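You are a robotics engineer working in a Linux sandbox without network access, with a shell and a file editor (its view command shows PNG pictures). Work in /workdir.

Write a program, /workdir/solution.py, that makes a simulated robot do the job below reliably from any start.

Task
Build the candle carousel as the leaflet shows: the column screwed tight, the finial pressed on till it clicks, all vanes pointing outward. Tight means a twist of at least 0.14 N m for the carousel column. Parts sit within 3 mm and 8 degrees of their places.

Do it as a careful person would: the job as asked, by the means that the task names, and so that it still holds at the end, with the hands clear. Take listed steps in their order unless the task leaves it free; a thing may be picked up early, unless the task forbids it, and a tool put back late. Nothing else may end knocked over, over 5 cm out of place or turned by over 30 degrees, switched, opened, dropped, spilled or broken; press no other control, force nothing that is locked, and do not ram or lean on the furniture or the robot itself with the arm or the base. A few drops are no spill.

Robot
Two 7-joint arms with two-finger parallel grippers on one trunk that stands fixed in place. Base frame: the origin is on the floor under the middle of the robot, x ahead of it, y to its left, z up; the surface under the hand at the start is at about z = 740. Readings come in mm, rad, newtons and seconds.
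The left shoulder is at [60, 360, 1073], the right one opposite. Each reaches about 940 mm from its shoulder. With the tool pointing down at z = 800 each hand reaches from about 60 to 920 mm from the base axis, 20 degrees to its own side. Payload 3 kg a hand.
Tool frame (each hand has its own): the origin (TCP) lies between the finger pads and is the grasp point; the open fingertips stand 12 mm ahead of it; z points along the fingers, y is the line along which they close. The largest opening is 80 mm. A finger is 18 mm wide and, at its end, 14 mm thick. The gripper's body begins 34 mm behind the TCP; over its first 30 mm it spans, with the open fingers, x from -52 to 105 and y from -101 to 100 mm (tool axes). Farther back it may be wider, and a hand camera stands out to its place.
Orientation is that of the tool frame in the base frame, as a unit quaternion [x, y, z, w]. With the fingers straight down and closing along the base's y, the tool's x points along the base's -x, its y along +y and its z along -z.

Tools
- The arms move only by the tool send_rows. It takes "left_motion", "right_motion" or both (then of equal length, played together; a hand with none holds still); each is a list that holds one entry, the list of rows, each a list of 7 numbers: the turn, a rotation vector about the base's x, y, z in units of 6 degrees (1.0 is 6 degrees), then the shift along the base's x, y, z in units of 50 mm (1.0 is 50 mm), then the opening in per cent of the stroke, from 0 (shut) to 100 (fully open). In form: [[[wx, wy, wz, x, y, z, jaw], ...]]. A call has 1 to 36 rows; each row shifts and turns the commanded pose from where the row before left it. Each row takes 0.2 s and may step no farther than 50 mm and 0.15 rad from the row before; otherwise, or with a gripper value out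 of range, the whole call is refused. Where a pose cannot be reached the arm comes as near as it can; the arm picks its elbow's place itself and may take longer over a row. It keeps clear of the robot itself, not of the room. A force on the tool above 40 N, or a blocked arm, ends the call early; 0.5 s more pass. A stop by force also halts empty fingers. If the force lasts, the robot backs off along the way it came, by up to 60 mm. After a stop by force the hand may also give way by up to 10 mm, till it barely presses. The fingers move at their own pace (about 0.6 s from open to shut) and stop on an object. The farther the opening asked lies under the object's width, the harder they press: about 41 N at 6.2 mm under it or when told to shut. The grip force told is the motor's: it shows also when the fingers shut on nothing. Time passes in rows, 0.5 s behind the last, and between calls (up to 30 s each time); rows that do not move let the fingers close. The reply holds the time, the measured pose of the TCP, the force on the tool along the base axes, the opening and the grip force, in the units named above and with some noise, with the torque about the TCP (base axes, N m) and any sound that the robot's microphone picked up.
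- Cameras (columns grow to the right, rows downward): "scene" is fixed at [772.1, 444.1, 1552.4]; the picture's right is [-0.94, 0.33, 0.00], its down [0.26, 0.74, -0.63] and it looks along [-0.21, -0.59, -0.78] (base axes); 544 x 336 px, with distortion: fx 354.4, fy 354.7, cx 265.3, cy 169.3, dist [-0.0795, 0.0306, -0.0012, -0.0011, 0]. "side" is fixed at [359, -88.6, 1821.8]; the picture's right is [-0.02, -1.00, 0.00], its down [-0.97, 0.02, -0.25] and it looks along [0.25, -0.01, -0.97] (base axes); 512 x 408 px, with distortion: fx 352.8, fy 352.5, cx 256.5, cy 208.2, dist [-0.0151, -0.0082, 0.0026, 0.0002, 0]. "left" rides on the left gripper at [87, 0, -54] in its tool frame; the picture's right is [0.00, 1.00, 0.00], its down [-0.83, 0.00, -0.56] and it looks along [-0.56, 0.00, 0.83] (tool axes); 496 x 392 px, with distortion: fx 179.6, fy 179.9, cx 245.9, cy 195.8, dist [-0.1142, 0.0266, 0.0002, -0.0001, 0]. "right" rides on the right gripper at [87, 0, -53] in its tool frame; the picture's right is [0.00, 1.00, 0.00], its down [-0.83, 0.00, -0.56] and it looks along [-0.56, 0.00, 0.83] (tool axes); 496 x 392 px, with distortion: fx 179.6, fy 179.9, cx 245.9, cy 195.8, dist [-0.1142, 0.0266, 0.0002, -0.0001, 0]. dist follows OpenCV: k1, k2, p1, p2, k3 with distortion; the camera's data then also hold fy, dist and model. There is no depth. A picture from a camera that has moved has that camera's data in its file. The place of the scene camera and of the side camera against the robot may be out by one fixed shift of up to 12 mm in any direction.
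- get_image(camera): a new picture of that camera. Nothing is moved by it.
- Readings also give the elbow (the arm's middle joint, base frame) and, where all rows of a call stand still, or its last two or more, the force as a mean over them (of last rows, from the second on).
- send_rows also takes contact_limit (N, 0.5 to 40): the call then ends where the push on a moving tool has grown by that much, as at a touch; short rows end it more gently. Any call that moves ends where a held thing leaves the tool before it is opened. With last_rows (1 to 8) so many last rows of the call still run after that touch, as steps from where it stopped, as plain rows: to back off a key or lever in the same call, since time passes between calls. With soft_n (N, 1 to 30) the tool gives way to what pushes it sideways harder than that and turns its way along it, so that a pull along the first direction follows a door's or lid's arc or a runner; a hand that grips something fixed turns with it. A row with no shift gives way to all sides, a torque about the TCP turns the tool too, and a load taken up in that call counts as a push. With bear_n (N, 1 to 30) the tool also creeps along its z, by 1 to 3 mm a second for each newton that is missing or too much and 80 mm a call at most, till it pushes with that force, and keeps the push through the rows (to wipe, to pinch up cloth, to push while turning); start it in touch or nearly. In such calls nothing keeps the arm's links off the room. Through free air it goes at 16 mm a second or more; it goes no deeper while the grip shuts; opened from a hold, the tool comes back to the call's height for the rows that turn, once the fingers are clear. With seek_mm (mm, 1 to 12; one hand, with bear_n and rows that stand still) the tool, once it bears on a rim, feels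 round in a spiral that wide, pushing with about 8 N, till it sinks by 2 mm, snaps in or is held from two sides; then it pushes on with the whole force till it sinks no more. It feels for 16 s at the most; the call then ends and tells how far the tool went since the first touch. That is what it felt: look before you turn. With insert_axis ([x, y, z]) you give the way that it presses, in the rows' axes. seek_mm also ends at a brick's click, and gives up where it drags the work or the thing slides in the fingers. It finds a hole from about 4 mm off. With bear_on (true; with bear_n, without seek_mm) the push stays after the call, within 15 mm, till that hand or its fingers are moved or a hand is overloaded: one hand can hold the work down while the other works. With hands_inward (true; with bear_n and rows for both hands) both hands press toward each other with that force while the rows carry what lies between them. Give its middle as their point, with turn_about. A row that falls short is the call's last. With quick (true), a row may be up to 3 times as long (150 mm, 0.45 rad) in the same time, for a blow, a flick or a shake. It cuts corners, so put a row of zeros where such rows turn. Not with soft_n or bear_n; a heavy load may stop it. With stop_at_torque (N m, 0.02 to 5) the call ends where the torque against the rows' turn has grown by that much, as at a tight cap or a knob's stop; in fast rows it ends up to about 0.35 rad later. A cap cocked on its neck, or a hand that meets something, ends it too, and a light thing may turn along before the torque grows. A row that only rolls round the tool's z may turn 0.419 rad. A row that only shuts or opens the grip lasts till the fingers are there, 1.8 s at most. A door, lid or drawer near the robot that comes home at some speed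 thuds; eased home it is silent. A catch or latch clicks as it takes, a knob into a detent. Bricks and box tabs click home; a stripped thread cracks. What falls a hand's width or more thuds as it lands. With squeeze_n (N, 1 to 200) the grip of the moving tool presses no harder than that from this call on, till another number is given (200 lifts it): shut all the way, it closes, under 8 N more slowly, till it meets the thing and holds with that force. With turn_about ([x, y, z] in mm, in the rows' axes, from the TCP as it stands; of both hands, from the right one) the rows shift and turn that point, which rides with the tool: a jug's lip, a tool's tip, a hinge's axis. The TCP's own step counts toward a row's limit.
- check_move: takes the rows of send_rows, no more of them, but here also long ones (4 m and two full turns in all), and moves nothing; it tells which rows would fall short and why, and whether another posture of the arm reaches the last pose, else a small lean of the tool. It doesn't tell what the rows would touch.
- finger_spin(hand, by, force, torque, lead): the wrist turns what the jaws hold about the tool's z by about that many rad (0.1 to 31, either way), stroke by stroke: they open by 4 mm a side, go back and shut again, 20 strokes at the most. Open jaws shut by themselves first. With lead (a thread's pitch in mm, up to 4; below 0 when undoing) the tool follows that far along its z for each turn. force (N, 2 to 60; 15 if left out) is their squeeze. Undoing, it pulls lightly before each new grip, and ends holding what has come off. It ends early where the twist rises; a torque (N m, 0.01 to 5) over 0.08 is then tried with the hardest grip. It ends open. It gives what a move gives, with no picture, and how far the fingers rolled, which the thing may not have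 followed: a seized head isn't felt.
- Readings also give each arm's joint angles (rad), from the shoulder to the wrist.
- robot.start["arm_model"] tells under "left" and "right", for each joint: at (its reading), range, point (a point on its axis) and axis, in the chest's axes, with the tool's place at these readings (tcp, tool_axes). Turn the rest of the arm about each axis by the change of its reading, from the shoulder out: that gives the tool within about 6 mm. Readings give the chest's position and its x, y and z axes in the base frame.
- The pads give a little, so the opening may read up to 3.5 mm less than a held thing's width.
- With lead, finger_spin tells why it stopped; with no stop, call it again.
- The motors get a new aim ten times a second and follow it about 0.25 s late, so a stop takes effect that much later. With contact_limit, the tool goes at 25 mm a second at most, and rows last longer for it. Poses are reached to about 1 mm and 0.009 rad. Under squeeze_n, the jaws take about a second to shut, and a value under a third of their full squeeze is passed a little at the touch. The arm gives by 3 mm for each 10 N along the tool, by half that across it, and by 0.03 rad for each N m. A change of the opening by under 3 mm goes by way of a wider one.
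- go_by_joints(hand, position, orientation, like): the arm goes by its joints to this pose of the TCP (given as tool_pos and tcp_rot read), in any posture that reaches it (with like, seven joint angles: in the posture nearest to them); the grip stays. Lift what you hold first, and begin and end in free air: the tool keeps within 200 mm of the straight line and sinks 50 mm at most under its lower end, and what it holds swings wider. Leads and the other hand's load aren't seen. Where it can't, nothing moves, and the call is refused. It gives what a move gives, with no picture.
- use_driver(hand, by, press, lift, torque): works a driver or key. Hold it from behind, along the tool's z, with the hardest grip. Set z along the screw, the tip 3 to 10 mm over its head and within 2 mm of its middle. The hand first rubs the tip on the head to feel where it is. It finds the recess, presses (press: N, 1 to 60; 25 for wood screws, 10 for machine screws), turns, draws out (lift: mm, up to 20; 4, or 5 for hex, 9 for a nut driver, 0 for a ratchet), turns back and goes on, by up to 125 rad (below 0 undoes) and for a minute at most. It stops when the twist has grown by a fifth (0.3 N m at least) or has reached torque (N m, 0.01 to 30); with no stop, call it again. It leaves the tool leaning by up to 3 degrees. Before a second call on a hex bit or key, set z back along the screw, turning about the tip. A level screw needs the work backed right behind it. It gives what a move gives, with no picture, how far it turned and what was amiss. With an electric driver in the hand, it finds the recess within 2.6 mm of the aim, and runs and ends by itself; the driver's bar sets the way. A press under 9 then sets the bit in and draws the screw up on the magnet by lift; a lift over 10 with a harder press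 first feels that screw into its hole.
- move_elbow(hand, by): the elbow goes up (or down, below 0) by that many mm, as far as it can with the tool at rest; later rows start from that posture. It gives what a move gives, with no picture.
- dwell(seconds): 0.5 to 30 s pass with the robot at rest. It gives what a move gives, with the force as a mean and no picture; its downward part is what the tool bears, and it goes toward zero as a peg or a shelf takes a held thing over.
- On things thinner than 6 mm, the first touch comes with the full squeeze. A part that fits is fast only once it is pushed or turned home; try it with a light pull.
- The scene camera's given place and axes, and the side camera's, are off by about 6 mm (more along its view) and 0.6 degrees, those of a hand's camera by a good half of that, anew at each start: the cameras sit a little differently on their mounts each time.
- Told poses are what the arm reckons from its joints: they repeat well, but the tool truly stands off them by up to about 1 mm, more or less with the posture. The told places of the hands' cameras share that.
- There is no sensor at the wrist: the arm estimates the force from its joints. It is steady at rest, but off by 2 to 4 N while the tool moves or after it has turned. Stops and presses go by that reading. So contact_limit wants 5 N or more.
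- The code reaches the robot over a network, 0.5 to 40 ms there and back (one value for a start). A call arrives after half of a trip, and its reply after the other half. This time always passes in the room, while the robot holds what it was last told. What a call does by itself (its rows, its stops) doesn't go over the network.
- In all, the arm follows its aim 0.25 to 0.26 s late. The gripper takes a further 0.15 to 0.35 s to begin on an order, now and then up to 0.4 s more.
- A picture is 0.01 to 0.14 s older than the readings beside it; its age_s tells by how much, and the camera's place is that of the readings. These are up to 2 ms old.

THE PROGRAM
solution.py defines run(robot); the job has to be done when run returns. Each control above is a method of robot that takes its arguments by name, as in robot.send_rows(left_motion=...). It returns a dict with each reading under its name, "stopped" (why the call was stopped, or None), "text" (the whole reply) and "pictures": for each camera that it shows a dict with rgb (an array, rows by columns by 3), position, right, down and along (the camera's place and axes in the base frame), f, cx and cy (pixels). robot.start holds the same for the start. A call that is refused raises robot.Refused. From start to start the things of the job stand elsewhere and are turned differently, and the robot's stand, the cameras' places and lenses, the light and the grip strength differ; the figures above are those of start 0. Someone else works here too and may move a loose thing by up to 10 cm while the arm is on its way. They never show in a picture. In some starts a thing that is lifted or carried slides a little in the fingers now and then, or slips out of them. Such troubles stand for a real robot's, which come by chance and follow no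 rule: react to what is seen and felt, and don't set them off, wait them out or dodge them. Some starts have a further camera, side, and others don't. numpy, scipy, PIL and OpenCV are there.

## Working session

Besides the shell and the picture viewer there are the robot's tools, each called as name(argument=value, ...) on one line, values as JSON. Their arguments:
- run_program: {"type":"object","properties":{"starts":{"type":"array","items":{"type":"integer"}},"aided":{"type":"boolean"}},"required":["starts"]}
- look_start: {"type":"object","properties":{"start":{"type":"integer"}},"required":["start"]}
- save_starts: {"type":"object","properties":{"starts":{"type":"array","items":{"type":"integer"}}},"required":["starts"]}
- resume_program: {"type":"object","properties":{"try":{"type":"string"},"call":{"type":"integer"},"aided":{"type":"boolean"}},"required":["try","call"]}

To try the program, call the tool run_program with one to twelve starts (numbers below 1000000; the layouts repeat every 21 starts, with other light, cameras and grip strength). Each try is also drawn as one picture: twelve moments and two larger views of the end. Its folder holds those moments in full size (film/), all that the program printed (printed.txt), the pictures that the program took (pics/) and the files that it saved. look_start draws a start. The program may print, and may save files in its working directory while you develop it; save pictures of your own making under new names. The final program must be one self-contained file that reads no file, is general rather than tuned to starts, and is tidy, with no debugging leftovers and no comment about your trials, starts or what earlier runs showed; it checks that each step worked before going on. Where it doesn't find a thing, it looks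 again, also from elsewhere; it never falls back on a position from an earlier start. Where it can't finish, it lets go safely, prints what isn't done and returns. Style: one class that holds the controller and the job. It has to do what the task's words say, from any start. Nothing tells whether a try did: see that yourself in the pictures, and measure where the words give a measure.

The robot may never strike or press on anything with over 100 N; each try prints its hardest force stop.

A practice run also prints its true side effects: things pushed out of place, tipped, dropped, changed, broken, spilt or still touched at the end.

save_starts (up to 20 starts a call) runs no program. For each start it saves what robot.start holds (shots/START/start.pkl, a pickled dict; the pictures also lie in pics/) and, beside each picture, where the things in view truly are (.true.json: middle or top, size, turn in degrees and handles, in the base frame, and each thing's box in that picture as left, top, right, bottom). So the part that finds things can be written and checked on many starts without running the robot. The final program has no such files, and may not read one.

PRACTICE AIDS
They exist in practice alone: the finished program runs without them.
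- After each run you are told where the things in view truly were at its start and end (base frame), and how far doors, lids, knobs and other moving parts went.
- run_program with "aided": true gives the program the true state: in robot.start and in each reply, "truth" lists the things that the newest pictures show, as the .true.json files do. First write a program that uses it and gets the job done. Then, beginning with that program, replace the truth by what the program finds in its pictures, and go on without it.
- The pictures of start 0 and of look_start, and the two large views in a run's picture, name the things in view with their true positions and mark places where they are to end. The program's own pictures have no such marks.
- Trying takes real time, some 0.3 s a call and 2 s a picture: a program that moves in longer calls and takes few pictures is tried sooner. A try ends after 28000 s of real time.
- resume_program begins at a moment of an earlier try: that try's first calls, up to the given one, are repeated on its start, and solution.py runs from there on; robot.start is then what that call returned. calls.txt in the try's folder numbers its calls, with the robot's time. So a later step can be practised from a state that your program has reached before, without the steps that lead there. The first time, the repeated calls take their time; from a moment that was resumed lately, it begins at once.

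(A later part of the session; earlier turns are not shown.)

```bash
cd /workdir && cat src/00_head.py src/02_const.py src/05_math.py src/06_shapes.py src/07_optics.py
```

```text
"""Build the candle carousel: holders, tealights, column, hub, finial, six vanes.

Lengths are in mm and angles in rad. A pose is a 4 x 4 matrix in the base frame.
"""
import itertools
from types import SimpleNamespace as Record

import cv2
import numpy as np
from scipy.optimize import least_squares
from scipy.spatial import ConvexHull
from scipy.spatial.transform import Rotation

X, Y, Z = np.eye(3)
HANDS = ("left", "right")
deg = np.radians

TABLE = 740.0
STILL = (np.zeros(3), np.zeros(3))
STRAIGHTEST_ELBOW = 0.7
OTHER = {"left": "right", "right": "left"}
COMPASS = np.float32([np.cos(np.arange(10) * np.pi / 5), np.sin(np.arange(10) * np.pi / 5)])
PLAUSIBLE = 0.5

# How far a fit may move a pose: along x, y, z and about them.
FREE = [10, 10, 10, 0.3, 0.3, 0.3]
RESTING = [10, 10, 0.3, 0.003, 0.003, 0.3]

def unit(v):
    v = np.asarray(v, float)
    return v / np.maximum(np.linalg.norm(v, axis=-1, keepdims=True), 1e-12)


def norm(v):
    return np.linalg.norm(v, axis=-1)


def wrap(angle, period=2 * np.pi):
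    return (angle + period / 2) % period - period / 2


def turn(vector):
    """The pose that only turns, by a rotation vector."""
    pose = np.eye(4)
    pose[:3, :3] = cv2.Rodrigues(np.asarray(vector, float))[0]
    return pose


def shift(*vector):
    """The pose that only shifts."""
    pose = np.eye(4)
    pose[:3, 3] = np.ravel(vector)
    return pose


def frame(origin, z, y):
    """The pose at origin with the given z axis and its y axis as near to y as may be."""
    z = unit(z)
    x = unit(np.cross(y, z))
    pose = shift(origin)
    pose[:3, :3] = np.c_[x, np.cross(z, x), z]
    return pose


def inverse(pose):
    back = np.eye(4)
    back[:3, :3] = pose[:3, :3].T
    back[:3, 3] = -pose[:3, :3].T @ pose[:3, 3]
    return back


def apply(pose, points):
    return np.asarray(points, float) @ pose[:3, :3].T + pose[:3, 3]


def difference(start, end):
    """The shift and the rotation vector, in the base axes, that lead from start to end."""
    return end[:3, 3] - start[:3, 3], Rotation.from_matrix(end[:3, :3] @ start[:3, :3].T).as_rotvec()


def fingers_down(point, yaw=0.0, pitch=0.0):
    """A tool pose with the camera looking towards yaw; pitch swings the fingers the same way."""
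    return shift(point) @ turn(Z * yaw) @ turn(Y * (np.pi - pitch))


def heading(vector):
    return np.arctan2(vector[1], vector[0])


def bearing(yaw):
    return np.array([np.cos(yaw), np.sin(yaw), 0.0])



# ---------------------------------------------------------------------- shapes

def box(x, y, z):
    return np.array(list(itertools.product(x, y, z)), float)


def lathe(*profile, sides=36):
    """The corners of a turned solid, from its (radius, height) pairs."""
    return np.array([radius * bearing(yaw) + height * Z for radius, height in profile
                     for yaw in np.arange(sides) * 2 * np.pi / sides])


def thin(points, spacing):
    """One point for each cell of a grid."""
    return points[np.unique(np.round(points / spacing), axis=0, return_index=True)[1]]


def along(start, end, step):
    count = max(1, int(norm(end - start) / step))
    return start + (end - start) * ((np.arange(count) + 0.5) / count)[:, None]


def solid(corners, step=2.5):
    """A convex solid: its planes, points on its skin, and edges as (point, tangent, two normals)."""
    hull = ConvexHull(corners)
    normals, edges, skin = hull.equations[:, :3], [], [corners]
    for face, (triangle, neighbours) in enumerate(zip(hull.simplices, hull.neighbors)):
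        for k, neighbour in enumerate(neighbours):
            start, end = corners[np.delete(triangle, k)]
            if neighbour > face and normals[face] @ normals[neighbour] < 0.9999:
                edges += [(point, unit(end - start), normals[face], normals[neighbour])
                          for point in along(start, end, step)]
        a, b, c = corners[triangle]
        skin += [along(point, c, step) for point in along(a, b, step)]
    edges = np.array(edges)
    middle = (corners.min(0) + corners.max(0)) / 2
    return Record(corners=corners, planes=thin(hull.equations, 1e-3), edges=edges, middle=middle,
                  radius=norm(corners - middle).max(), skin=thin(np.vstack([edges[:, 0], *skin]), 1.4 * step))


def engraving(corners, step=2.0):
    """The edges of an opening in a face that looks up."""
    return np.array([(point, unit(end - start), Z, Z) for start, end in zip(corners, np.roll(corners, 1, 0))
                     for point in along(start, end, step)])


def shape(name, tint, solids, tinted=None, marks=(), fold=0, rests=(np.eye(4),)):
    """A kind of thing. It looks the same fold times in a turn about its z (0: always)."""
    tinted = range(len(solids)) if tinted is None else tinted
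    groups = [part.edges for part in solids] + list(marks)
    owner = np.concatenate([np.full(len(edges), i) for i, edges in enumerate(groups)])
    corners = np.vstack([part.corners for part in solids])
    coloured = np.vstack([solids[i].corners for i in tinted])
    size = norm(np.ptp(coloured, axis=0))
    return Record(name=name, tint=tint, solids=solids, edges=np.concatenate(groups), owner=owner,
                  tinted=np.isin(owner, tinted), corners=corners, core=spread(coloured, 26), size=size,
                  middle=(coloured.min(0) + coloured.max(0)) / 2, fold=fold, rests=rests,
                  skin=np.vstack([part.skin for part in solids]))


def spread(points, count):
    """So many of the points, as far from each other as may be."""
    chosen, gap = [], norm(points - points.mean(0))
    for _ in range(min(count, len(points))):
        chosen.append(points[np.argmax(gap)])
        gap = norm(points[:, None] - np.array(chosen)).min(1)
    return np.array(chosen)


BASE_TOP = 24.0
RECESSES = [turn(Z * deg(120 * k)) @ shift(58, 0, BASE_TOP - 4) for k in range(3)]
SLOTS = [turn(Z * deg(60 * k)) @ shift(32, 0, 2) for k in range(6)]
BLADE = shift(0, 0, 24) @ turn(X * deg(35))
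BLADE_OUTLINE = (6, 3.7), (51.1, 15), (55.2, 15.8), (59.3, 15), (64.8, 8.4), (68, 2.7)

BASE = shape("base", "brown", [solid(lathe((92, 0), (92, BASE_TOP), sides=96), 5), solid(lathe((4, BASE_TOP), (4, 36), sides=8))],
             tinted=[0], marks=[engraving(apply(place, lathe((23, 4)))) for place in RECESSES], fold=3)
HOLDER = shape("holder", "red", [solid(lathe((22, 0), (22, 13)))], marks=[engraving(lathe((20, 13)))])
TEALIGHT = shape("tealight", "white", [solid(lathe((19, 0), (19, 15))), solid(lathe((18.9, 14.9), (18.9, 15)))], tinted=[1])
COLUMN = shape("column", "pale", [solid(lathe(*profile, sides=20)) for profile in (
    [(18, 0), (19, 7), (16.8, 15), (11, 22)], [(11, 22), (11, 82)],
    [(11, 82), (13.7, 85), (13.7, 113), (7, 119)], [(2.9, 119), (2.9, 141)])], tinted=[0, 1, 2])
HUB = shape("hub", "pale", [solid(lathe((42.5, 0), (42.5, 14), sides=60)), solid(lathe((9, 14), (9, 36), sides=20)),
                            solid(lathe((3, 36), (3, 44), sides=10))],
            marks=[engraving(apply(place, box([-5.4, 5.4], [-3.9, 3.9], [12])[[0, 1, 3, 2]])) for place in SLOTS], fold=6)
FINIAL = shape("finial", "red", [solid(lathe((9, 0), (9, 10), sides=20)),
                                 solid(lathe((9, 10), (10.5, 12.6), (9.6, 21), (7, 27.6), (1, 37), sides=20))])
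VANE = shape("vane", "blue", [solid(box([-5, 5], [-3.5, 3.5], [0, 12]), 2), solid(box([-7, 7], [-6, 6], [12, 40]), 2),
                              solid(apply(BLADE, np.vstack([box([x], [-y, y], [-1, 1]) for x, y in BLADE_OUTLINE])), 2)],
             fold=1, rests=[shift(0, 0, 7) @ turn(Y * deg(-7)) @ turn(X * deg(90 * side)) for side in (-1, 1)] + [shift(0, 0, 5)])
RACK = shape("rack", "pale", [solid(box([-100, 100], [-70, 70], [0, 17]), 5)], fold=2)

SHEET = shift(0, 0, 4) @ turn(Y * deg(-60))
LEAFLET = shape("leaflet", "white", [solid(np.vstack([apply(SHEET, box([0, 302], [-211, 211], [0])),
                                                      box([-2, 220], [-211, 211], [0])]), 8)], fold=1)
PRINTS = apply(SHEET, box([29, 116, 214], [-133, 0, 135], [0]))

CAMERA_MOUNT = shift(86.65, 0, -53.55) @ turn(Z * deg(90)) @ turn(X * deg(-34.25))


def gripper(opening):
    """The hand as boxes (low corner, high corner) in the tool frame; the camera's come last."""
    boxes = []
    for side in (-1, 1):
        boxes.append([[-9, side * opening / 2, -10], [9, side * (opening / 2 + 14), 12]])
        boxes.append([[-10.5, side * (opening / 2 + 2), -34], [10.5, side * (opening / 2 + 27), -10]])
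    boxes += [[[-31, -102, -100], [31, 102, -34]], [[-53, -40, -100], [-30, 40, -36]],
              [[-50, -50, -200], [50, 50, -100]],
              [[30, -12, -105], [75, 12, -55]], [[64, -20, -80], [106, 20, -34]]]
    return np.sort(boxes, axis=1)


def apart(kind, one, other):
    """How far two poses of a thing differ, a turn that doesn't show left aside."""
    points = kind.core if kind.fold == 1 else np.array([kind.middle - Z * kind.size / 2, kind.middle + Z * kind.size / 2])
    return norm(apply(one, points) - apply(other, points)).max()


# ---------------------------------------------------------------------- optics

def project(view, points):
    """The pixels of points in the base frame; what the lens can't show goes far outside."""
    local = (points - view.pose[:3, 3]) @ view.pose[:3, :3]
    depth = np.maximum(local[..., 2], 1.0)
    x, y = local[..., 0] / depth, local[..., 1] / depth
    k1, k2, p1, p2, k3 = view.dist
    r2 = np.minimum(x * x + y * y, 6.0)
    radial = 1 + r2 * (k1 + r2 * (k2 + r2 * k3))
    return np.stack([x * radial + 2 * p1 * x * y + p2 * (r2 + 2 * x * x),
                     y * radial + 2 * p2 * x * y + p1 * (r2 + 2 * y * y)], -1) * view.focal + view.centre


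def onto_level(view, pixels, height):
    """Where the rays through the pixels meet a level plane."""
    lens = np.array([[view.focal[0], 0, view.centre[0]], [0, view.focal[1], view.centre[1]], [0, 0, 1]])
    flat = cv2.undistortPoints(np.float32(pixels)[:, None], lens, np.array(view.dist))[:, 0]
    rays = np.c_[flat, np.ones(len(flat))] @ view.pose[:3, :3].T
    return view.pose[:3, 3] + rays * ((height - view.pose[2, 3]) / np.minimum(rays[:, 2:], -1e-3))


def sample(image, pixels, outside=0.0, method=cv2.INTER_LINEAR):
    flat = np.float32(np.clip(pixels, -99, 9999)).reshape(-1, 2)
    padded = np.resize(flat, (len(flat) // 1000 + 1, 1000, 2))
    values = cv2.remap(image, padded, None, method, borderValue=(outside,) * 3)
    return values.reshape(-1, *image.shape[2:])[:len(flat)].reshape(*pixels.shape[:-1], *image.shape[2:])


def ramp(value, low, high):
    return np.clip((value - low) / (high - low), 0, 1).astype(np.float32)


def tints(rgb):
    """How far each pixel has each colour, judged against the grey of the table."""
    log = np.log(cv2.GaussianBlur(rgb, (0, 0), 0.6) + 0.025)
    chroma = log[..., :2] - log[..., 1:]
    some = chroma[:320:4, ::4].reshape(-1, 2)
    grey = np.array([0.1, 0.09])
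    for tolerance in (0.25, 0.15, 0.08, 0.08):
        grey = np.median(np.vstack([grey, some[norm(some - grey) < tolerance]]), axis=0)
    a, b = np.moveaxis(chroma - grey, -1, 0)
    light = log.mean(2)
    neutral = 1 - ramp(np.hypot(a, b), 0.12, 0.2)
    weight = neutral * (np.arange(len(rgb)) < 320)[:, None]
    for _ in range(3):
        total, count = (cv2.GaussianBlur(cv2.resize(layer, None, fx=0.125, fy=0.125, interpolation=cv2.INTER_AREA), (0, 0), 6)
                        for layer in (weight * light, weight))
        glow = light - cv2.resize(total / (count + 1e-9), light.shape[::-1])
        weight = weight * (1.02 - ramp(np.abs(glow), 0.1, 0.25))
    return {"blue": ramp(0.15 * ramp(-glow, 0.4, 1.0) - b, 0.08, 0.28), "red": ramp(a - 2 * np.abs(b), 0.1, 0.35),
            "pale": ramp(b, 0.09, 0.2) * ramp(b - 1.2 * a, -0.05, 0.05) * ramp(a, -0.05, 0.02),
            "brown": ramp(np.minimum(a, 1.5 * b), 0.06, 0.16) * ramp(1.6 * a - b, -0.05, 0.1),
            "white": neutral * ramp(glow, 0.06, 0.22), "table": neutral * ramp(glow, -1.2, -0.8)}


def screened(eye, points, part, grow):
    """Which points a convex solid hides from the eye; all in the solid's frame."""
    rays = points - eye
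    nearest = np.clip(rays @ (part.middle - eye) / np.sum(rays * rays, 1), 0, 1)
    hidden = norm(eye + nearest[:, None] * rays - part.middle) < part.radius + grow
    if hidden.any():
        height = part.planes[:, :3] @ eye + part.planes[:, 3] - grow
        slope = rays[hidden] @ part.planes[:, :3].T
        crossing = -height / np.where(np.abs(slope) < 1e-9, 1e-9, slope)
        enter, leave = np.where(slope < 0, crossing, 0).max(1), np.where(slope >= 0, crossing, 1).min(1)
        hidden[hidden] = np.maximum(enter, 0) < np.minimum(leave, 1)
    return hidden


def strongest_edges(view, pixels, normals, reach, tint, outline):
    """Search along the normals: the offset of the best edge, and its contrast."""
    steps = np.arange(-reach - 2, reach + 2.01, 0.25)
    path = pixels[:, None] + steps[:, None] * normals[:, None]
    sideways = (normals[:, ::-1] * [-1, 1])[:, None]
    profile = sum(sample(view.rgb, path + k * sideways, method=cv2.INTER_CUBIC) for k in (-1, 0, 1)) / 3
    slope = norm(profile[:, 6:] - profile[:, :-6])
    colour = sample(view.tints[tint], path)
    fading = np.where(outline[:, None], np.maximum(colour[:, :-16] - colour[:, 16:], 0), 0)
    rows = np.arange(len(pixels))
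    best = np.argmax(slope[:, 5:-5] * (0.2 + fading), 1) + 5
    window = slope[rows[:, None], best[:, None] + np.arange(-5, 6)]
    window = np.maximum(window - 0.4 * window[:, 5:6], 0)
    offset = steps[3:-3][best] + 0.25 * (window @ np.arange(-5, 6)) / (window.sum(1) + 1e-9)
    return offset, slope[rows, best] / (profile.mean((1, 2)) + 0.05)
```

```bash
cd /workdir && cat src/10_motion.py src/20_vision.py
```

```text
class Carousel:
    """The controller of both arms and the job that they do."""

    def __init__(self, robot):
        self.robot = robot
        self.now = robot.start
        self.model = robot.start["arm_model"]
        self.aim = {hand: self.pose(hand) for hand in HANDS}
        self.jaw = {hand: 80.0 for hand in HANDS}
        self.mount = {hand: CAMERA_MOUNT for hand in HANDS}
        self.random = np.random.default_rng(0)
        self.things = []

    # ---------------------------------------------------------------- readings

    def pose(self, hand):
        pose = shift(self.now[hand + "_tool_pos"])
        pose[:3, :3] = Rotation.from_quat(self.now[hand + "_tcp_rot"]).as_matrix()
        return pose

    def joints(self, hand):
        return np.array(self.now[hand + "_joint angles"])

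    def opening(self, hand):
        return self.now[hand + "_opening"]

    def force(self, hand):
        return np.array(self.now[hand + "_ft_force"])

    def call(self, control, **arguments):
        self.now = {**self.now, **getattr(self.robot, control)(**arguments)}
        return self.now

    # -------------------------------------------------------------- kinematics

    def forward(self, hand, joints):
        """The tool pose, and a point on each joint's axis with that axis."""
        model = self.model[hand]
        pose = shift(self.now["chest position"])
        points, axes = np.empty((7, 3)), np.empty((7, 3))
        for i, (point, axis, at) in enumerate(zip(model["point"], model["axis"], model["at"])):
            points[i], axes[i] = apply(pose, point), pose[:3, :3] @ axis
            step = turn(np.multiply(axis, joints[i] - at))
            step[:3, 3] = point - step[:3, :3] @ point
            pose = pose @ step
        tool = shift(model["tcp"])
        tool[:3, :3] = np.transpose(model["tool_axes"])
        return pose @ tool, points, axes

    def solve(self, hand, goal, seed, relax=True):
        """Joint angles near the seed that reach the goal, or None."""
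        low, high = np.transpose(self.model[hand]["range"]) + [[0.08], [-0.08]]
        low[3] = STRAIGHTEST_ELBOW
        joints = np.clip(seed, low, high)
        for step in range(60):
            pose, points, axes = self.forward(hand, joints)
            move, rotation = difference(pose, goal)
            error = np.r_[move / 400, rotation]
            easing = relax and step < 20
            if norm(error) < 1e-3 and not easing:
                return joints
            jacobian = np.c_[np.cross(axes, pose[:3, 3] - points) / 400, axes].T
            pseudo = jacobian.T @ np.linalg.inv(jacobian @ jacobian.T + 1e-3 * np.eye(6))
            change = pseudo @ error
            if easing:
                push = np.maximum(0, low + 0.4 - joints) - np.maximum(0, joints - high + 0.4)
                wish = push - 0.3 * joints * [0, 0, 1, 0, 0.3, 0, 0]
                change += wish - pseudo @ jacobian @ wish
            joints = np.clip(joints + change * min(1, 0.5 / np.abs(change).max()), low, high)
        return None

    def posture(self, hand, goal):
        """The most comfortable joint angles that reach the goal, or None."""
        low, high = np.transpose(self.model[hand]["range"])
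        offset = goal[:3, 3] - 200 * goal[:3, 2] - self.model[hand]["point"][0]
        swing = heading(offset) * self.model[hand]["axis"][0][2]
        found = []
        for wrist in (-2.6, -0.8, 1.0):
            joints = self.solve(hand, goal, np.array([swing, 0.1, 0, 2.0, 0, 1.1, wrist]))
            if joints is not None:
                margin = np.minimum(joints - low, high - joints)
                found.append((np.sum(np.maximum(0, 0.5 - margin)) * 4 + abs(joints[2]) + 0.3 * abs(joints[4]), joints))
        return min(found, key=lambda pair: pair[0])[1] if found else None

    # ------------------------------------------------------------------ motion

    def rows(self, hand, rows, **options):
        """Play rows of (rotation vector, shift) at the hand's present jaw order."""
        motion = [[*map(float, np.r_[rotation / deg(6), move / 50]), self.jaw[hand] / 0.8] for rotation, move in rows]
        reply = self.call("send_rows", **{hand + "_motion": [motion]}, **options)
        if reply["stopped"] or "bear_n" in options or "soft_n" in options:
            self.aim[hand] = self.pose(hand)
        else:
            aim = self.aim[hand].copy()
            for rotation, move in rows:
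                aim[:3, :3] = turn(rotation)[:3, :3] @ aim[:3, :3]
                aim[:3, 3] += move
            self.aim[hand] = aim
        return reply["stopped"]

    def line(self, hand, goal, speed=200, rest=0, **options):
        """Move in a straight line; returns why the move was stopped, or None."""
        move, rotation = difference(self.aim[hand], goal)
        count = int(max(1, np.ceil(norm(move) / (speed * 0.2)), np.ceil(norm(rotation) / 0.14)))
        rows = [(rotation / count, move / count)] * count + [STILL] * rest
        for first in range(0, len(rows), 36):
            stopped = self.rows(hand, rows[first:first + 36], **options)
            if stopped:
                return stopped
        return None

    def grip(self, hand, opening, **options):
        self.jaw[hand] = float(opening)
        self.rows(hand, [STILL] * 3, **options)
        return self.opening(hand)

    def swing(self, hand, goal, joints):
        self.call("go_by_joints", hand=hand, position=goal[:3, 3].tolist(),
                  orientation=Rotation.from_matrix(goal[:3, :3]).as_quat().tolist(), like=joints.tolist())
        self.aim[hand] = goal.copy()
    # ------------------------------------------------------------------ vision

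    def develop(self, hand, picture):
        """A picture with its camera's true place and with what may stand in its way."""
        axes = np.transpose([picture[key] for key in ("right", "down", "along")])
        tool = self.pose(hand)
        tool[:3, :3] = Rotation.from_matrix(axes @ CAMERA_MOUNT[:3, :3].T).as_matrix()
        other = OTHER[hand]
        blinds = [(tool, solid(box(*part.T), 100)) for part in gripper(self.opening(hand))[:5]]
        blinds += [(self.pose(other), solid(box(*part.T), 100)) for part in gripper(self.opening(other))]
        rgb = np.float32(picture["rgb"] / 255)
        return Record(hand=hand, rgb=rgb, tints=tints(rgb), tool=tool, blinds=blinds,
                      pose=tool @ self.mount[hand], dist=picture["dist"],
                      focal=np.array([picture["f"], picture["fy"]]), centre=np.array([picture["cx"], picture["cy"]]))

    def look(self, hand):
        return self.develop(hand, self.call("get_image", camera=hand)["pictures"][hand])

    def calibrate(self, hand, view):
        """Find how the camera sits on its mount from where it sees the hand's own dark pads."""
        half = self.opening(hand) / 2
        sides = np.array([[1, 1, 1], [1, -1, 1]])[:, None]
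        on = [(9, 7.5, -3), (9, 7.5, 2), (9, 7.5, 8), (9, 3, 8), (-6, 3, -4.5), (-6, 7, -4.5), (0, 7, -4.5)]
        beside = [(9, 11, -3), (9, 11, 2), (9, 11, 8), (9, 4, 13), (9, 7, 13), (-10, 4, -6.5), (-10, 7, -6.5)]
        trials = box(np.arange(-8, 9), np.arange(-8, 9), np.arange(-12, 13, 2))
        light = np.log(cv2.GaussianBlur(view.rgb.mean(2), (0, 0), 1) + 0.04)
        dark, bright = (sample(light, project(view, apply(view.tool, trials[:, None] + (
            (points + half * Y) * sides).reshape(-1, 3)))).mean(1) for points in (on, beside))
        edges = [((x, y, z), Y, X, X) for x, z in ((7.3, 11), (-9, -5.08)) for y in np.linspace(3.5, 7, 5)]
        edges += [((9, 9.3, z), Z, X, X) for z in np.linspace(-3, 7, 10)]
        edges = np.array(edges, float) + [half * Y, 0 * Y, 0 * Y, 0 * Y]
        edges = np.concatenate([edges, edges * [1, -1, 1]])
        pads = Record(tint="table", solids=[], edges=edges, owner=np.zeros(len(edges)),
                      tinted=np.zeros(len(edges), bool), middle=np.zeros(3))
        seen = Record(kind=pads, pose=view.tool @ shift(trials[np.argmax(bright - dark)]))
        self.fit(seen, [Record(**{**vars(view), "blinds": []})], [9, 9, 9, 1e-5, 1e-5, 1e-5], (3, 2, 1.5, 1.5))
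        self.mount[hand] = shift(-apply(inverse(view.tool), seen.pose[:3, 3])) @ self.mount[hand]

    def square_cameras(self, views, things):
        """Turn each camera about its pads until all views agree on where the things stand."""
        slopes, errors = [np.eye(6) * 60], [np.zeros(6)]
        for thing in things:
            pose, rows = thing.pose, []
            for view in views:
                self.fit(thing, [view], RESTING, (4, 2, 1.5))
                middle = apply(thing.pose, thing.kind.middle)
                ray = middle - view.pose[:3, 3]
                if self.judge(thing, [view]).score > 0.6 and unit(ray)[2] < -0.6:
                    swing = np.cross(view.tool[:3, :3].T, middle - view.tool[:3, 3])
                    swing = (swing - swing[:, 2:] * ray / ray[2])[:, :2].T
                    rows.append(np.c_[swing * (view.hand == "left"), swing * (view.hand == "right"), -middle[:2]])
                thing.pose = pose
            if rows:
                rows = np.vstack(rows - np.mean(rows, axis=0))
                slopes.append(rows[:, :6])
                errors.append(rows[:, 6])
        slopes, errors = np.vstack(slopes), np.concatenate(errors)
        turns = least_squares(lambda x: slopes @ x / 400 - errors, np.zeros(6), loss="soft_l1", f_scale=0.5).x / 400
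        for hand, rotation in zip(HANDS, turns.reshape(2, 3)):
            self.mount[hand] = turn(rotation) @ self.mount[hand]
        for view in views:
            view.pose = view.tool @ self.mount[view.hand]

    def blinds(self, view, ignored):
        return view.blinds + [(thing.pose, part) for thing in self.things if thing is not ignored
                              for part in thing.kind.solids]

    def in_sight(self, view, points, ignored=None):
        pixels = project(view, points)
        seen = np.all((pixels > 4) & (pixels < np.array(view.rgb.shape[1::-1]) - 5), 1)
        for pose, part in self.blinds(view, ignored):
            if seen.any():
                back = inverse(pose)
                seen[seen] = ~screened(apply(back, view.pose[:3, 3]), apply(back, points[seen]), part, 0.5)
        return seen

    def edges(self, thing, view):
        """The thing's edges that the view shows, with normals in the picture that point outward."""
        kind, eye = thing.kind, apply(inverse(thing.pose), view.pose[:3, 3])
        points, tangents, first, second = np.moveaxis(kind.edges, 1, 0)
        rays = unit(eye - points)
        facing = np.sum(rays * first, 1), np.sum(rays * second, 1)
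        outline = facing[0] * facing[1] <= 0
        sharp = (np.sum(first * second, 1) < 0.6) | (kind.owner >= len(kind.solids))
        shown = outline | (sharp & (np.minimum(*facing) > 0.2))
        for i, part in enumerate(kind.solids):
            others = shown & (kind.owner != i)
            shown[others] = ~screened(eye, points[others] + 0.3 * rays[others], part, -0.1)
            if i in kind.owner[kind.tinted]:
                outline[others] &= ~screened(eye, points[others] - 200 * rays[others], part, -0.1)
        outline &= kind.tinted
        expected = np.sum(shown & outline)
        shown[shown] = self.in_sight(view, apply(thing.pose, points[shown] + 2 * rays[shown]), thing)
        outward = np.cross(tangents, rays)
        tangents = tangents * np.where(np.sum(outward * (first + second), 1) < 0, -1, 1)[:, None]
        points, ahead = apply(thing.pose, points[shown]), apply(thing.pose, (points + 0.1 * tangents)[shown])
        pixels = project(view, points)
        normals = unit(project(view, ahead) - pixels)[:, ::-1] * [-1, 1]
        return Record(points=points, pixels=pixels, normals=normals, outline=outline[shown], expected=expected,
                      marked=kind.owner[shown] >= len(kind.solids))

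    def fit(self, thing, views, slack, reaches=(6, 6, 3, 3, 1.5, 1.5), axes=np.eye(3)):
        """Move a thing's pose until its edges lie on those of the pictures.

        slack tells how far it may shift along and turn about each of the axes.
        """
        scale = np.kron(np.eye(2), axes) * slack
        gone = np.zeros(6)
        for reach in reaches:
            middle = apply(thing.pose, thing.kind.middle)
            slopes, offsets = [np.zeros((0, 6))], [np.zeros(0)]
            for view in views:
                edges = self.edges(thing, view)
                if len(edges.points):
                    offset, contrast = strongest_edges(view, edges.pixels, edges.normals, reach, thing.kind.tint, edges.outline)
                    moved = project(view, edges.points[:, None] + 0.1 * np.eye(3)) - edges.pixels[:, None]
                    slope = 10 * np.sum(moved * edges.normals[:, None], 2)
                    slopes.append(np.c_[slope, np.cross(edges.points - middle, slope)][contrast > 0.08] @ scale)
                    offsets.append(offset[contrast > 0.08])
            slopes, offsets, step = np.vstack(slopes), np.concatenate(offsets), np.zeros(6)
            for width in (reach, reach / 2, reach / 3, reach / 4, reach / 4):
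                weights = 1 / (width ** 2 + (offsets - slopes @ step) ** 2) / 4
                step = np.linalg.solve(slopes.T @ (slopes * weights[:, None]) + np.eye(6),
                                       slopes.T @ (weights * offsets) - gone)
            gone += step
            move, rotation = (scale @ step).reshape(2, 3)
            thing.pose = shift(middle + move) @ turn(rotation) @ shift(-middle) @ thing.pose

    def judge(self, thing, views):
        """How well the pictures bear a pose out: by colour, by edges, and by the marks alone."""
        colour, edge, marked, expected = [], [], [], []
        for view in views:
            edges = self.edges(thing, view)
            expected.append(edges.expected)
            if len(edges.points):
                pixels, normals = edges.pixels[edges.outline], edges.normals[edges.outline]
                tint = view.tints[thing.kind.tint]
                colour += list(sample(tint, pixels - 1.2 * normals) * (1 - sample(tint, pixels + 2.2 * normals)))
                offset, contrast = strongest_edges(view, edges.pixels, edges.normals, 1.5, thing.kind.tint, edges.outline)
                found = ramp(contrast, 0.04, 0.2) * (1 - ramp(np.abs(offset), 0.3, 1.2))
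                edge += list(found[edges.outline])
                marked += list(found[edges.marked])
        count = max(len(colour), 0.5 * max(expected), 1)
        return Record(colour=sum(colour) / count, edge=sum(edge) / count, marks=sum(marked) / max(len(marked), 10),
                      score=(sum(colour) + sum(edge)) / count / 2)

    def covered(self, view):
        """The pixels taken up by the hands and by known things."""
        mask = np.zeros(view.rgb.shape[:2], np.uint8)
        for pose, part in self.blinds(view, None):
            points = np.vstack([part.corners, part.edges[:, 0]]) if len(part.corners) > 8 else part.corners
            if len(points) == 8:
                points = (points[:, None, None] + (points[None, :, None] - points[:, None, None]) * np.linspace(0, 0.5, 9)[:, None]).reshape(-1, 3)
            points = apply(pose, points)
            points = points[unit(points - view.pose[:3, 3]) @ view.pose[:3, 2] > 0.3]
            if len(points) > 2:
                cv2.fillConvexPoly(mask, cv2.convexHull(np.int32(project(view, points) * 8)), 1, shift=3)
        return cv2.dilate(mask, np.ones((3, 3), np.uint8)) > 0

    def misfit(self, kind, poses, fields):
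        """A rough cost for many poses: the corners should lie in the colour, the outermost on its border."""
        points = np.einsum("nij,kj->nki", poses[:, :3, :3], kind.core) + poses[:, None, :3, 3]
        total, weight = 0.0, 0.0
        for view, field in fields:
            pixels = project(view, points).astype(np.float32)
            outside, inside, hidden = np.moveaxis(sample(field, pixels, 1.0), -1, 0)
            extreme = np.argmax(pixels @ COMPASS, 1)
            share = 1 - hidden.mean(1)
            loose = np.take_along_axis((inside + outside) * (1 - hidden), extreme, 1).mean(1)
            total = total + (outside * (1 - hidden)).mean(1) + loose
            weight = weight + share
        return (total + 0.5) / (weight + 0.1)

    def discover(self, kind, views, count, area, tumbled=False):
        """Find up to count new things of a kind where area(points) holds; the best come first."""
        found, tried = [], []
        for _ in range(2 * count + 3):
            fields, seeds = [], [np.zeros((0, 3))]
            height = np.mean([apply(rest, kind.middle)[2] for rest in kind.rests]) + TABLE
            for view in views:
                hidden = self.covered(view)
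                mask = (view.tints[kind.tint] > 0.5) & ~hidden
                pixels = np.argwhere(cv2.blur(np.float32(mask), (3, 3)) > 0.6)[::2, ::-1]
                spots = onto_level(view, pixels, height) if len(pixels) else seeds[0]
                seeds.append(spots[area(spots)])
                if len(seeds[-1]):
                    size = 0.15 * kind.size * view.focal[0] / np.median(norm(seeds[-1] - view.pose[:3, 3]))
                    outside, inside = (np.minimum(cv2.distanceTransform(np.uint8(side), cv2.DIST_L2, 3) / size, 1)
                                       for side in (~(mask | hidden), mask))
                    fields.append((view, np.dstack([outside, inside, np.float32(hidden)])))
            seeds = thin(np.vstack(seeds), kind.size / 6)
            for place in tried:
                seeds = seeds[norm(seeds[:, :2] - place[:2]) > kind.size / 3]
            if not len(seeds):
                break
            thing = self.best_match(kind, seeds, fields, tumbled)
            if thing.score > PLAUSIBLE and area(apply(thing.pose, kind.middle)):
                found.append(thing)
                self.things.append(thing)
                if len(found) == count:
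                    break
            else:
                tried.append(thing.seed)
        return found

    def best_match(self, kind, seeds, fields, tumbled):
        """Try many poses about the most promising seed, improve them by chance steps, and fit the best."""
        yaws = np.arange(0, 2 * np.pi, deg(20))
        rests = np.array([turn(Z * yaw) @ rest for rest in kind.rests
                          for yaw in (yaws if kind.fold in (1, 2) or rest[2, 2] < 0.9 else [0])])
        rests[:, :2, 3] = -(rests[:, :2, :3] @ kind.middle)
        poses = np.tile(rests, (len(seeds), 1, 1))
        places = np.repeat(seeds * [1, 1, 0] + TABLE * Z, len(rests), 0)
        poses[:, :3, 3] += places
        costs = self.misfit(kind, poses, fields)
        seed = places[np.argmin(costs)]
        fields = sorted(fields, key=lambda pair: self.misfit(kind, poses[[np.argmin(costs)]], [pair])[0])[:4]
        near = norm(places - seed) < 0.5 * kind.size
        poses = poses[near][np.argsort(costs[near])[:120]]
        freedom = np.array([1, 1, 0, 0, 0, 1.0])
        if tumbled:
            others = np.tile(np.eye(4), (2000, 1, 1))
            others[:, :3, :3] = Rotation.random(len(others), self.random).as_matrix()
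            others[:, :3, 3] = seed + self.random.normal([0, 0, 22], [10, 10, 8], (len(others), 3)) - others[:, :3, :3] @ kind.middle
            poses, freedom = np.concatenate([poses, others]), np.ones(6)
        poses = self.climb(lambda trials: self.misfit(kind, trials, fields), poses, kind.middle,
                           freedom * np.repeat([0.05 * kind.size, 0.25], 3), 2 if tumbled else 1)
        views, matches = [view for view, _ in fields], []
        for pose in poses:
            if len(matches) < 4 and all(apart(kind, pose, match.first) > 0.12 * kind.size for match in matches):
                match = Record(kind=kind, pose=pose, first=pose, seed=seed)
                self.fit(match, views, FREE if tumbled else RESTING, (4, 3, 2, 1.5))
                match.score = self.judge(match, views).score
                matches.append(match)
        return max(matches, key=lambda match: match.score)

    def climb(self, cost, poses, pivot, stride, effort):
        """Lower the cost of poses by ever smaller chance steps, dropping the worse ones; the best come first."""
        for keep, size in ((240, 1), (120, 0.8), (60, 0.6), (40, 0.45), (24, 0.3), (16, 0.2), (16, 0.1)):
            poses = poses[np.argsort(cost(poses))[:keep]]
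            for _ in range(effort):
                steps = self.random.normal(size=(len(poses), 720 * effort // keep, 6)) * size * stride
                steps[:, 0] = 0
                trials, steps = np.repeat(poses, steps.shape[1], 0), steps.reshape(-1, 6)
                trials[:, :3, 3] += trials[:, :3, :3] @ pivot + steps[:, :3]
                trials[:, :3, :3] = Rotation.from_rotvec(steps[:, 3:]).as_matrix() @ trials[:, :3, :3]
                trials[:, :3, 3] -= trials[:, :3, :3] @ pivot
                best = np.argmin(cost(trials).reshape(len(poses), -1), 1)
                poses = trials.reshape(len(poses), -1, 4, 4)[np.arange(len(poses)), best]
        return poses[np.argsort(cost(poses))]

    def find_leaflet(self, views):
        """Find the standing leaflet by its three rows of three pictures on blank paper."""
        layers = [np.dstack([np.log(cv2.GaussianBlur(view.rgb.min(2), (0, 0), 1.5) + 0.04), np.float32(~self.covered(view))])
                  for view in views]
        pattern = PRINTS[:, None] + np.outer([0, -12, 12, -56, 56], Y)

        def cost(poses):
            points = np.einsum("nij,pkj->npki", poses[:, :3, :3], pattern) + poses[:, None, None, :3, 3]
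            total, count = 0, 0
            for view, layer in zip(views, layers):
                light, seen = np.moveaxis(sample(layer, project(view, points)), -1, 0)
                contrast = np.tanh(2 * (light[..., 3:].min(2) - light[..., :3].mean(2)))
                total, count = total + np.sum(contrast * seen.min(2), 1), count + np.sum(seen.min(2), 1)
            return -total / (count + 8)

        poses = np.array([shift(x, y, TABLE) @ turn(Z * yaw) for x, y, yaw in
                          box(np.arange(600, 1050, 18), np.arange(-600, 400, 18), deg([-12, 0, 12]))])
        pose = self.climb(cost, poses, np.zeros(3), [10, 10, 0, 0, 0, 0.06], 1)[0]
        return Record(kind=LEAFLET, pose=pose, score=-cost(pose[None])[0])
```

```bash
cd /workdir && cat build.sh dev.py xh.py off.py t1.py t3.py show.py lib_truth.py
```

```text
#!/bin/bash
cd /workdir; cat src/[0-8]*.py > core.py
if [ -n "$1" ]; then cat core.py dev.py "$@" > solution.py; else cat core.py src/9*.py > solution.py; fi
python3 -m py_compile solution.py

import pickle, time, traceback
np.set_printoptions(precision=2, suppress=True, linewidth=170)
class Dev(Carousel):
    def __init__(s, robot):
        s.log=[]; s.tag=None; s.verbose=False
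        super().__init__(robot)
    def call(s, control, **a):
        t=time.time(); r=super().call(control, **a)
        s.log.append({**r,'tag':(s.tag or '?') if control=='get_image' else None,'control':control,'args':a,'wall':time.time()-t,
                      'pictures':r['pictures'] if control=='get_image' else {}})
        if r['stopped'] and s.verbose: print('  STOP',r['stopped'][:200])
        return r
    def pic(s,c,tag=None):
        s.tag=tag; s.call('get_image',camera=c)
    def go(s,h,T):
        q=s.posture(h,T)
        if q is None: print('no posture',T[:3,3]); return False
        s.swing(h,T,q); return True
    def eye(s,target,dist,yaw,elev):
        T=fingers_down([0,0,0],yaw,deg(55.75)-elev)
        T[:3,3]=np.array(target)-T[:3,:3]@(np.array([-0.563,0,0.826])*dist+[86.6,0,-53.5]); return T
    def true(s,name): return [t for t in s.now['truth'] if t['name']==name]
    def extra(s):
        return [l for l in s.now['text'].split('\n') if not l.startswith(('left','right','chest','clock'))]
    def save(s): pickle.dump(s.log,open('log.pkl','wb'))
def run(robot):
    s=Dev(robot)
    try: experiment(s)
    except Exception: print(traceback.format_exc()[-1500:])
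    s.save()
_init=Dev.__init__
def _dev_init(s,robot):
    if 'arm_model' not in robot.start: robot.start['arm_model']=ARM0
    _init(s,robot)
Dev.__init__=_dev_init
ARM0= {'left': {'at': [0.55641, -0.27541, 0.15132, 2.34537, 0.0466, 1.06936, 0.67981], 'range': [[-2.86234, 2.86234], [-1.72788, 1.72788], [-2.86234, 2.86234], [0.10472, 3.03687], [-2.86234, 2.86234], [-0.57596, 3.12414], [-3.64774, 2.07694]], 'point': [[60.0, 360.0, 0.0], [60.0, 360.0, 0.0], [-13.0, 405.4, 304.1], [47.1, 353.4, 326.3], [337.4, 113.9, 213.8], [337.4, 113.9, 213.8], [405.8, 58.6, 106.8]], 'axis': [[0.0, 0.0, -1.0], [0.5282, 0.8491, 0.0], [0.2309, -0.1436, -0.9623], [0.6453, 0.7629, 0.041], [-0.682, 0.551, 0.4809], [0.6285, 0.7778, 0.0002], [0.0001, -0.0003, 1.0]], 'slides': [False, False, False, False, False, False, False], 'tcp': [405.8, 58.6, 6.8], 'tool_axes': [[-1.0, -0.0001, 0.0001], [-0.0001, 1.0, 0.0003], [-0.0001, 0.0003, -1.0]]}, 'right': {'at': [-0.12636, -0.26704, 0.02339, 2.56406, 0.00855, 0.84579, -0.11013], 'range': [[-2.86234, 2.86234], [-1.72788, 1.72788], [-2.86234, 2.86234], [0.10472, 3.03687], [-2.86234, 2.86234], [-0.57596, 3.12414], [-3.64774, 2.07694]], 'point': [[60.0, -360.0, 0.0], [60.0, -360.0, 0.0], [-22.7, -349.5, 304.8], [56.5, -357.6, 326.6], [396.4, -394.3, 133.2], [396.4, -394.3, 133.2], [483.7, -403.9, 26.1]], 'axis': [[0.0, 0.0, 1.0], [0.1261, 0.992, 0.0], [-0.2617, 0.0333, 0.9646], [0.1038, 0.9946, -0.0061], [0.7432, -0.0816, -0.6641], [0.1094, 0.994, 0.0003], [-0.0013, 0.0004, -1.0]], 'slides': [False, False, False, False, False, False, False], 'tcp': [483.6, -403.8, -73.9], 'tool_axes': [[-1.0, -0.0004, 0.0013], [-0.0004, 1.0, 0.0004], [-0.0013, 0.0004, -1.0]]}}
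D=fingers_down
class Dev(Dev):
    def rep(s,h,tag): print(tag,'tcp',s.pose(h)[:3,3],'F',s.force(h),'tq',s.now[h+'_wrist_torque'],'op',s.opening(h),[x[:200] for x in s.extra()])
    def tr(s,*names,near=(586,-148),r=130):
        s.pic('right','own'); s.pic('left','side')
        print('   ',[(t['name'][-6:],t['centre'],t['yaw'],t['tilt']) for t in s.now['truth'] if t['name'] in names and norm(np.array(t['centre'][:2])-near)<r])
    def up(s,h,z=1030,sp=200): s.line(h,shift(0,0,z-s.aim[h][2,3])@s.aim[h],sp)
    def pick(s,h,p,op,yaw=0,sq=20,top=1030):
        s.jaw[h]=op; s.up(h,top); s.line(h,D([p[0],p[1],top],yaw)); s.line(h,D([p[0],p[1],p[2]+30],yaw)); s.line(h,D(p,yaw),60)
        s.grip(h,0,squeeze_n=sq); assert s.opening(h)>5; s.line(h,shift(0,0,20)@s.aim[h],50); s.line(h,D([p[0],p[1],top],yaw))
    def above(s,h,p,yaw=0,top=1030):
        s.line(h,D([p[0],p[1],top],yaw)); assert s.opening(h)>5; s.line(h,D([p[0],p[1],p[2]+15],yaw)); s.line(h,D(p,yaw),40)
    def push(s,h,d,lim=6,sp=15): return s.line(h,shift(0,0,-d)@s.aim[h],sp,contact_limit=lim)
    def free(s,h,op): s.grip(h,op); s.aim[h]=s.pose(h); s.line(h,shift(0,0,50)@s.aim[h],100)
from core import *
import pickle,glob,time
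from show import grid
from lib_truth import truth,start
np.set_printoptions(precision=2, suppress=True, linewidth=170)
NAMES={'base':'carousel base','holder':'tealight holder','tealight':'tall tealight','hub':'vane hub','column':'carousel column','finial':'red finial','vane':'blue vane'}
CENTRE={'base':(0,0,18),'holder':(0,0,6.5),'tealight':(0,0,9.5),'hub':(0,0,22),'column':(0,0,70.5),'finial':(0,0,18.5),'vane':(30.5,0,20),'rack':(0,0,8)}
def load(run): return pickle.load(open(sorted(glob.glob(f'/workdir/runs/{run}*/log.pkl'),key=len)[0],'rb'))
def boot(s):
    st=start(s); c=Carousel(Record(start=st))
    for h in HANDS: c.calibrate(h,c.develop(h,st['pictures'][h]))
    return c
def views(c,L,tag,cam=None):
    V=[]
    for l in L:
        if l['tag']==tag:
            for h,p in l['pictures'].items():
                if h in HANDS and cam in(None,h): c.now={**c.now,**l}; V.append(c.develop(h,p)); V[-1].log=l
    return V
def draw(c,v,things,box=None,s=1,pad=15):
    E=[c.edges(t,v) for t in things]; uv=np.vstack([e.pixels for e in E]+[np.zeros((0,2))]); ol=np.concatenate([e.outline for e in E]+[np.zeros(0,bool)])
    if box is None: box=[0,0,496,330]
    elif box=='auto': box=[*np.maximum(uv.min(0)-pad,0).astype(int),*(uv.max(0)+pad).astype(int)] if len(uv) else [0,0,50,50]
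    elif isinstance(box,int):
        m=np.clip(project(v,apply(things[0].pose,things[0].kind.middle)),box,[496-box,392-box]).astype(int); box=[*(m-box),*(m+box)]
    im=cv2.resize(np.uint8(v.rgb*255)[box[1]:box[3],box[0]:box[2]],None,fx=s,fy=s,interpolation=cv2.INTER_CUBIC)
    for p,o in zip((uv-box[:2]+.5)*s-.5,ol): cv2.circle(im,tuple(np.round(p*16).astype(int).tolist()),9 if s<2 else 13,(0,255,0) if o else (255,0,255),-1,cv2.LINE_AA,4)
    return im
def err(t,T):
    p=apply(t.pose,CENTRE[t.kind.name]); C=[x for x in T if x['name']==NAMES.get(t.kind.name)]
    if not C: return p,None
    x=min(C,key=lambda x:norm(p-x['centre'])); return p-x['centre'],x
from off import *
import sys
for s in map(int,sys.argv[1:]):
    c=boot(s); V=views(c,load('016_start%d'%s),'survey'); T=truth(s); print(s,c.camera_error)
    area=lambda p:(p[...,0]>290)&(p[...,0]<980)&(p[...,1]>-760)&(p[...,1]<330)
    for k,n in((BASE,1),(RACK,1),(HUB,1),(COLUMN,1),(HOLDER,3),(TEALIGHT,3),(FINIAL,1),(VANE,6)):
        t0=time.time(); F=c.discover(k,V,n,area)
        print('  ',k.name,'%.1fs'%(time.time()-t0),*['%s %.2f'%(err(t,T)[0].round(1),t.score) for t in F])
grid([draw(c,v,c.things,s=1.5) for v in V[2:]+V[:1]],2,'a')
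from off import *
ims=[]
for s in range(11):
    c=boot(s); L=load('016_start%d'%s); V=views(c,L,'survey')+views(c,L,'start'); t0=time.time(); t=c.find_leaflet(V); 
    T=truth(s); c.things.append(t)
    area=lambda p:(p[...,0]>290)&(p[...,0]<980)&(p[...,1]>-760)&(p[...,1]<330)
    F=sum([c.discover(k,V[:5],n,area) for k,n in((BASE,1),(HUB,1),(HOLDER,3),(TEALIGHT,3))],[])
    e0=np.array([err(f,T)[0][:2] for f in F]); s0=np.mean([f.score for f in F])
    c.square_cameras(V,F)
    for f in F: c.fit(f,V[:5],RESTING)
    e1=np.array([err(f,T)[0][:2] for f in F]); s1=np.mean([c.judge(f,V[:5]).score for f in F])
    print(s,t.pose[:2,3],'yaw %.1f'%np.degrees(heading(t.pose[:3,0])),'%.2f'%t.score,len(F),np.median(e0,0),np.median(e1,0),'%.2f %.2f'%(s0,s1),[np.degrees(difference(CAMERA_MOUNT,c.mount[h])[1]) for h in HANDS])
    if s in(0,2,4,5,8,9):
        G=box(np.arange(1250,150,-4.),np.arange(700,-950,-4.),[740]).reshape(275,-1,3)
        A=np.array([sample(np.dstack([v.tints['table'],np.float32(~c.covered(v))]),project(v,G)) for v in V])
        m=(A[...,0]*A[...,1]).sum(0)/(A[...,1].sum(0)+1e-6)
        im=np.uint8(np.dstack([m,m,np.where(A[...,1].sum(0)>0,m,.5)])*255)
        for x in range(200,1250,100): cv2.line(im,(0,(1250-x)//4),(8,(1250-x)//4),(255,0,0))
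        ims+=[im,draw(c,V[3],c.things,s=.83)]
grid(ims,4,'a',1.15)
import sys,pickle,cv2,numpy as np,glob
def pics(run,tag=None):
    L=pickle.load(open(sorted(glob.glob(f'/workdir/runs/{run}*/log.pkl'),key=len)[0],'rb'))
    return [(l,c,p) for l in L for c,p in l.get('pictures',{}).items() if (l['tag'] is not None and (tag is None or l['tag']==tag))]
def grid(ims,n,name,s=1):
    ims=[cv2.resize(i,None,fx=s,fy=s,interpolation=cv2.INTER_CUBIC) if s!=1 else i for i in ims]
    H=max(i.shape[0] for i in ims);W=max(i.shape[1] for i in ims)
    ims=[cv2.copyMakeBorder(i,0,H-i.shape[0],0,W-i.shape[1],0) for i in ims]
    while len(ims)%n: ims.append(np.zeros_like(ims[0]))
    cv2.imwrite(f'/workdir/v/{name}.png',np.vstack([np.hstack(ims[i:i+n]) for i in range(0,len(ims),n)])[...,::-1])
import json,glob,pickle,numpy as np
def truth(s):
    out={}
    for f in glob.glob(f'/workdir/shots/{s}/pics/*.true.json'):
        for t in json.load(open(f))['things']:
            out[(t['name'],tuple(t.get('centre',t.get('top'))))]=t
    return [out[k] for k in sorted(out)]
def start(s): return pickle.load(open(f'/workdir/shots/{s}/start.pkl','rb'))
```

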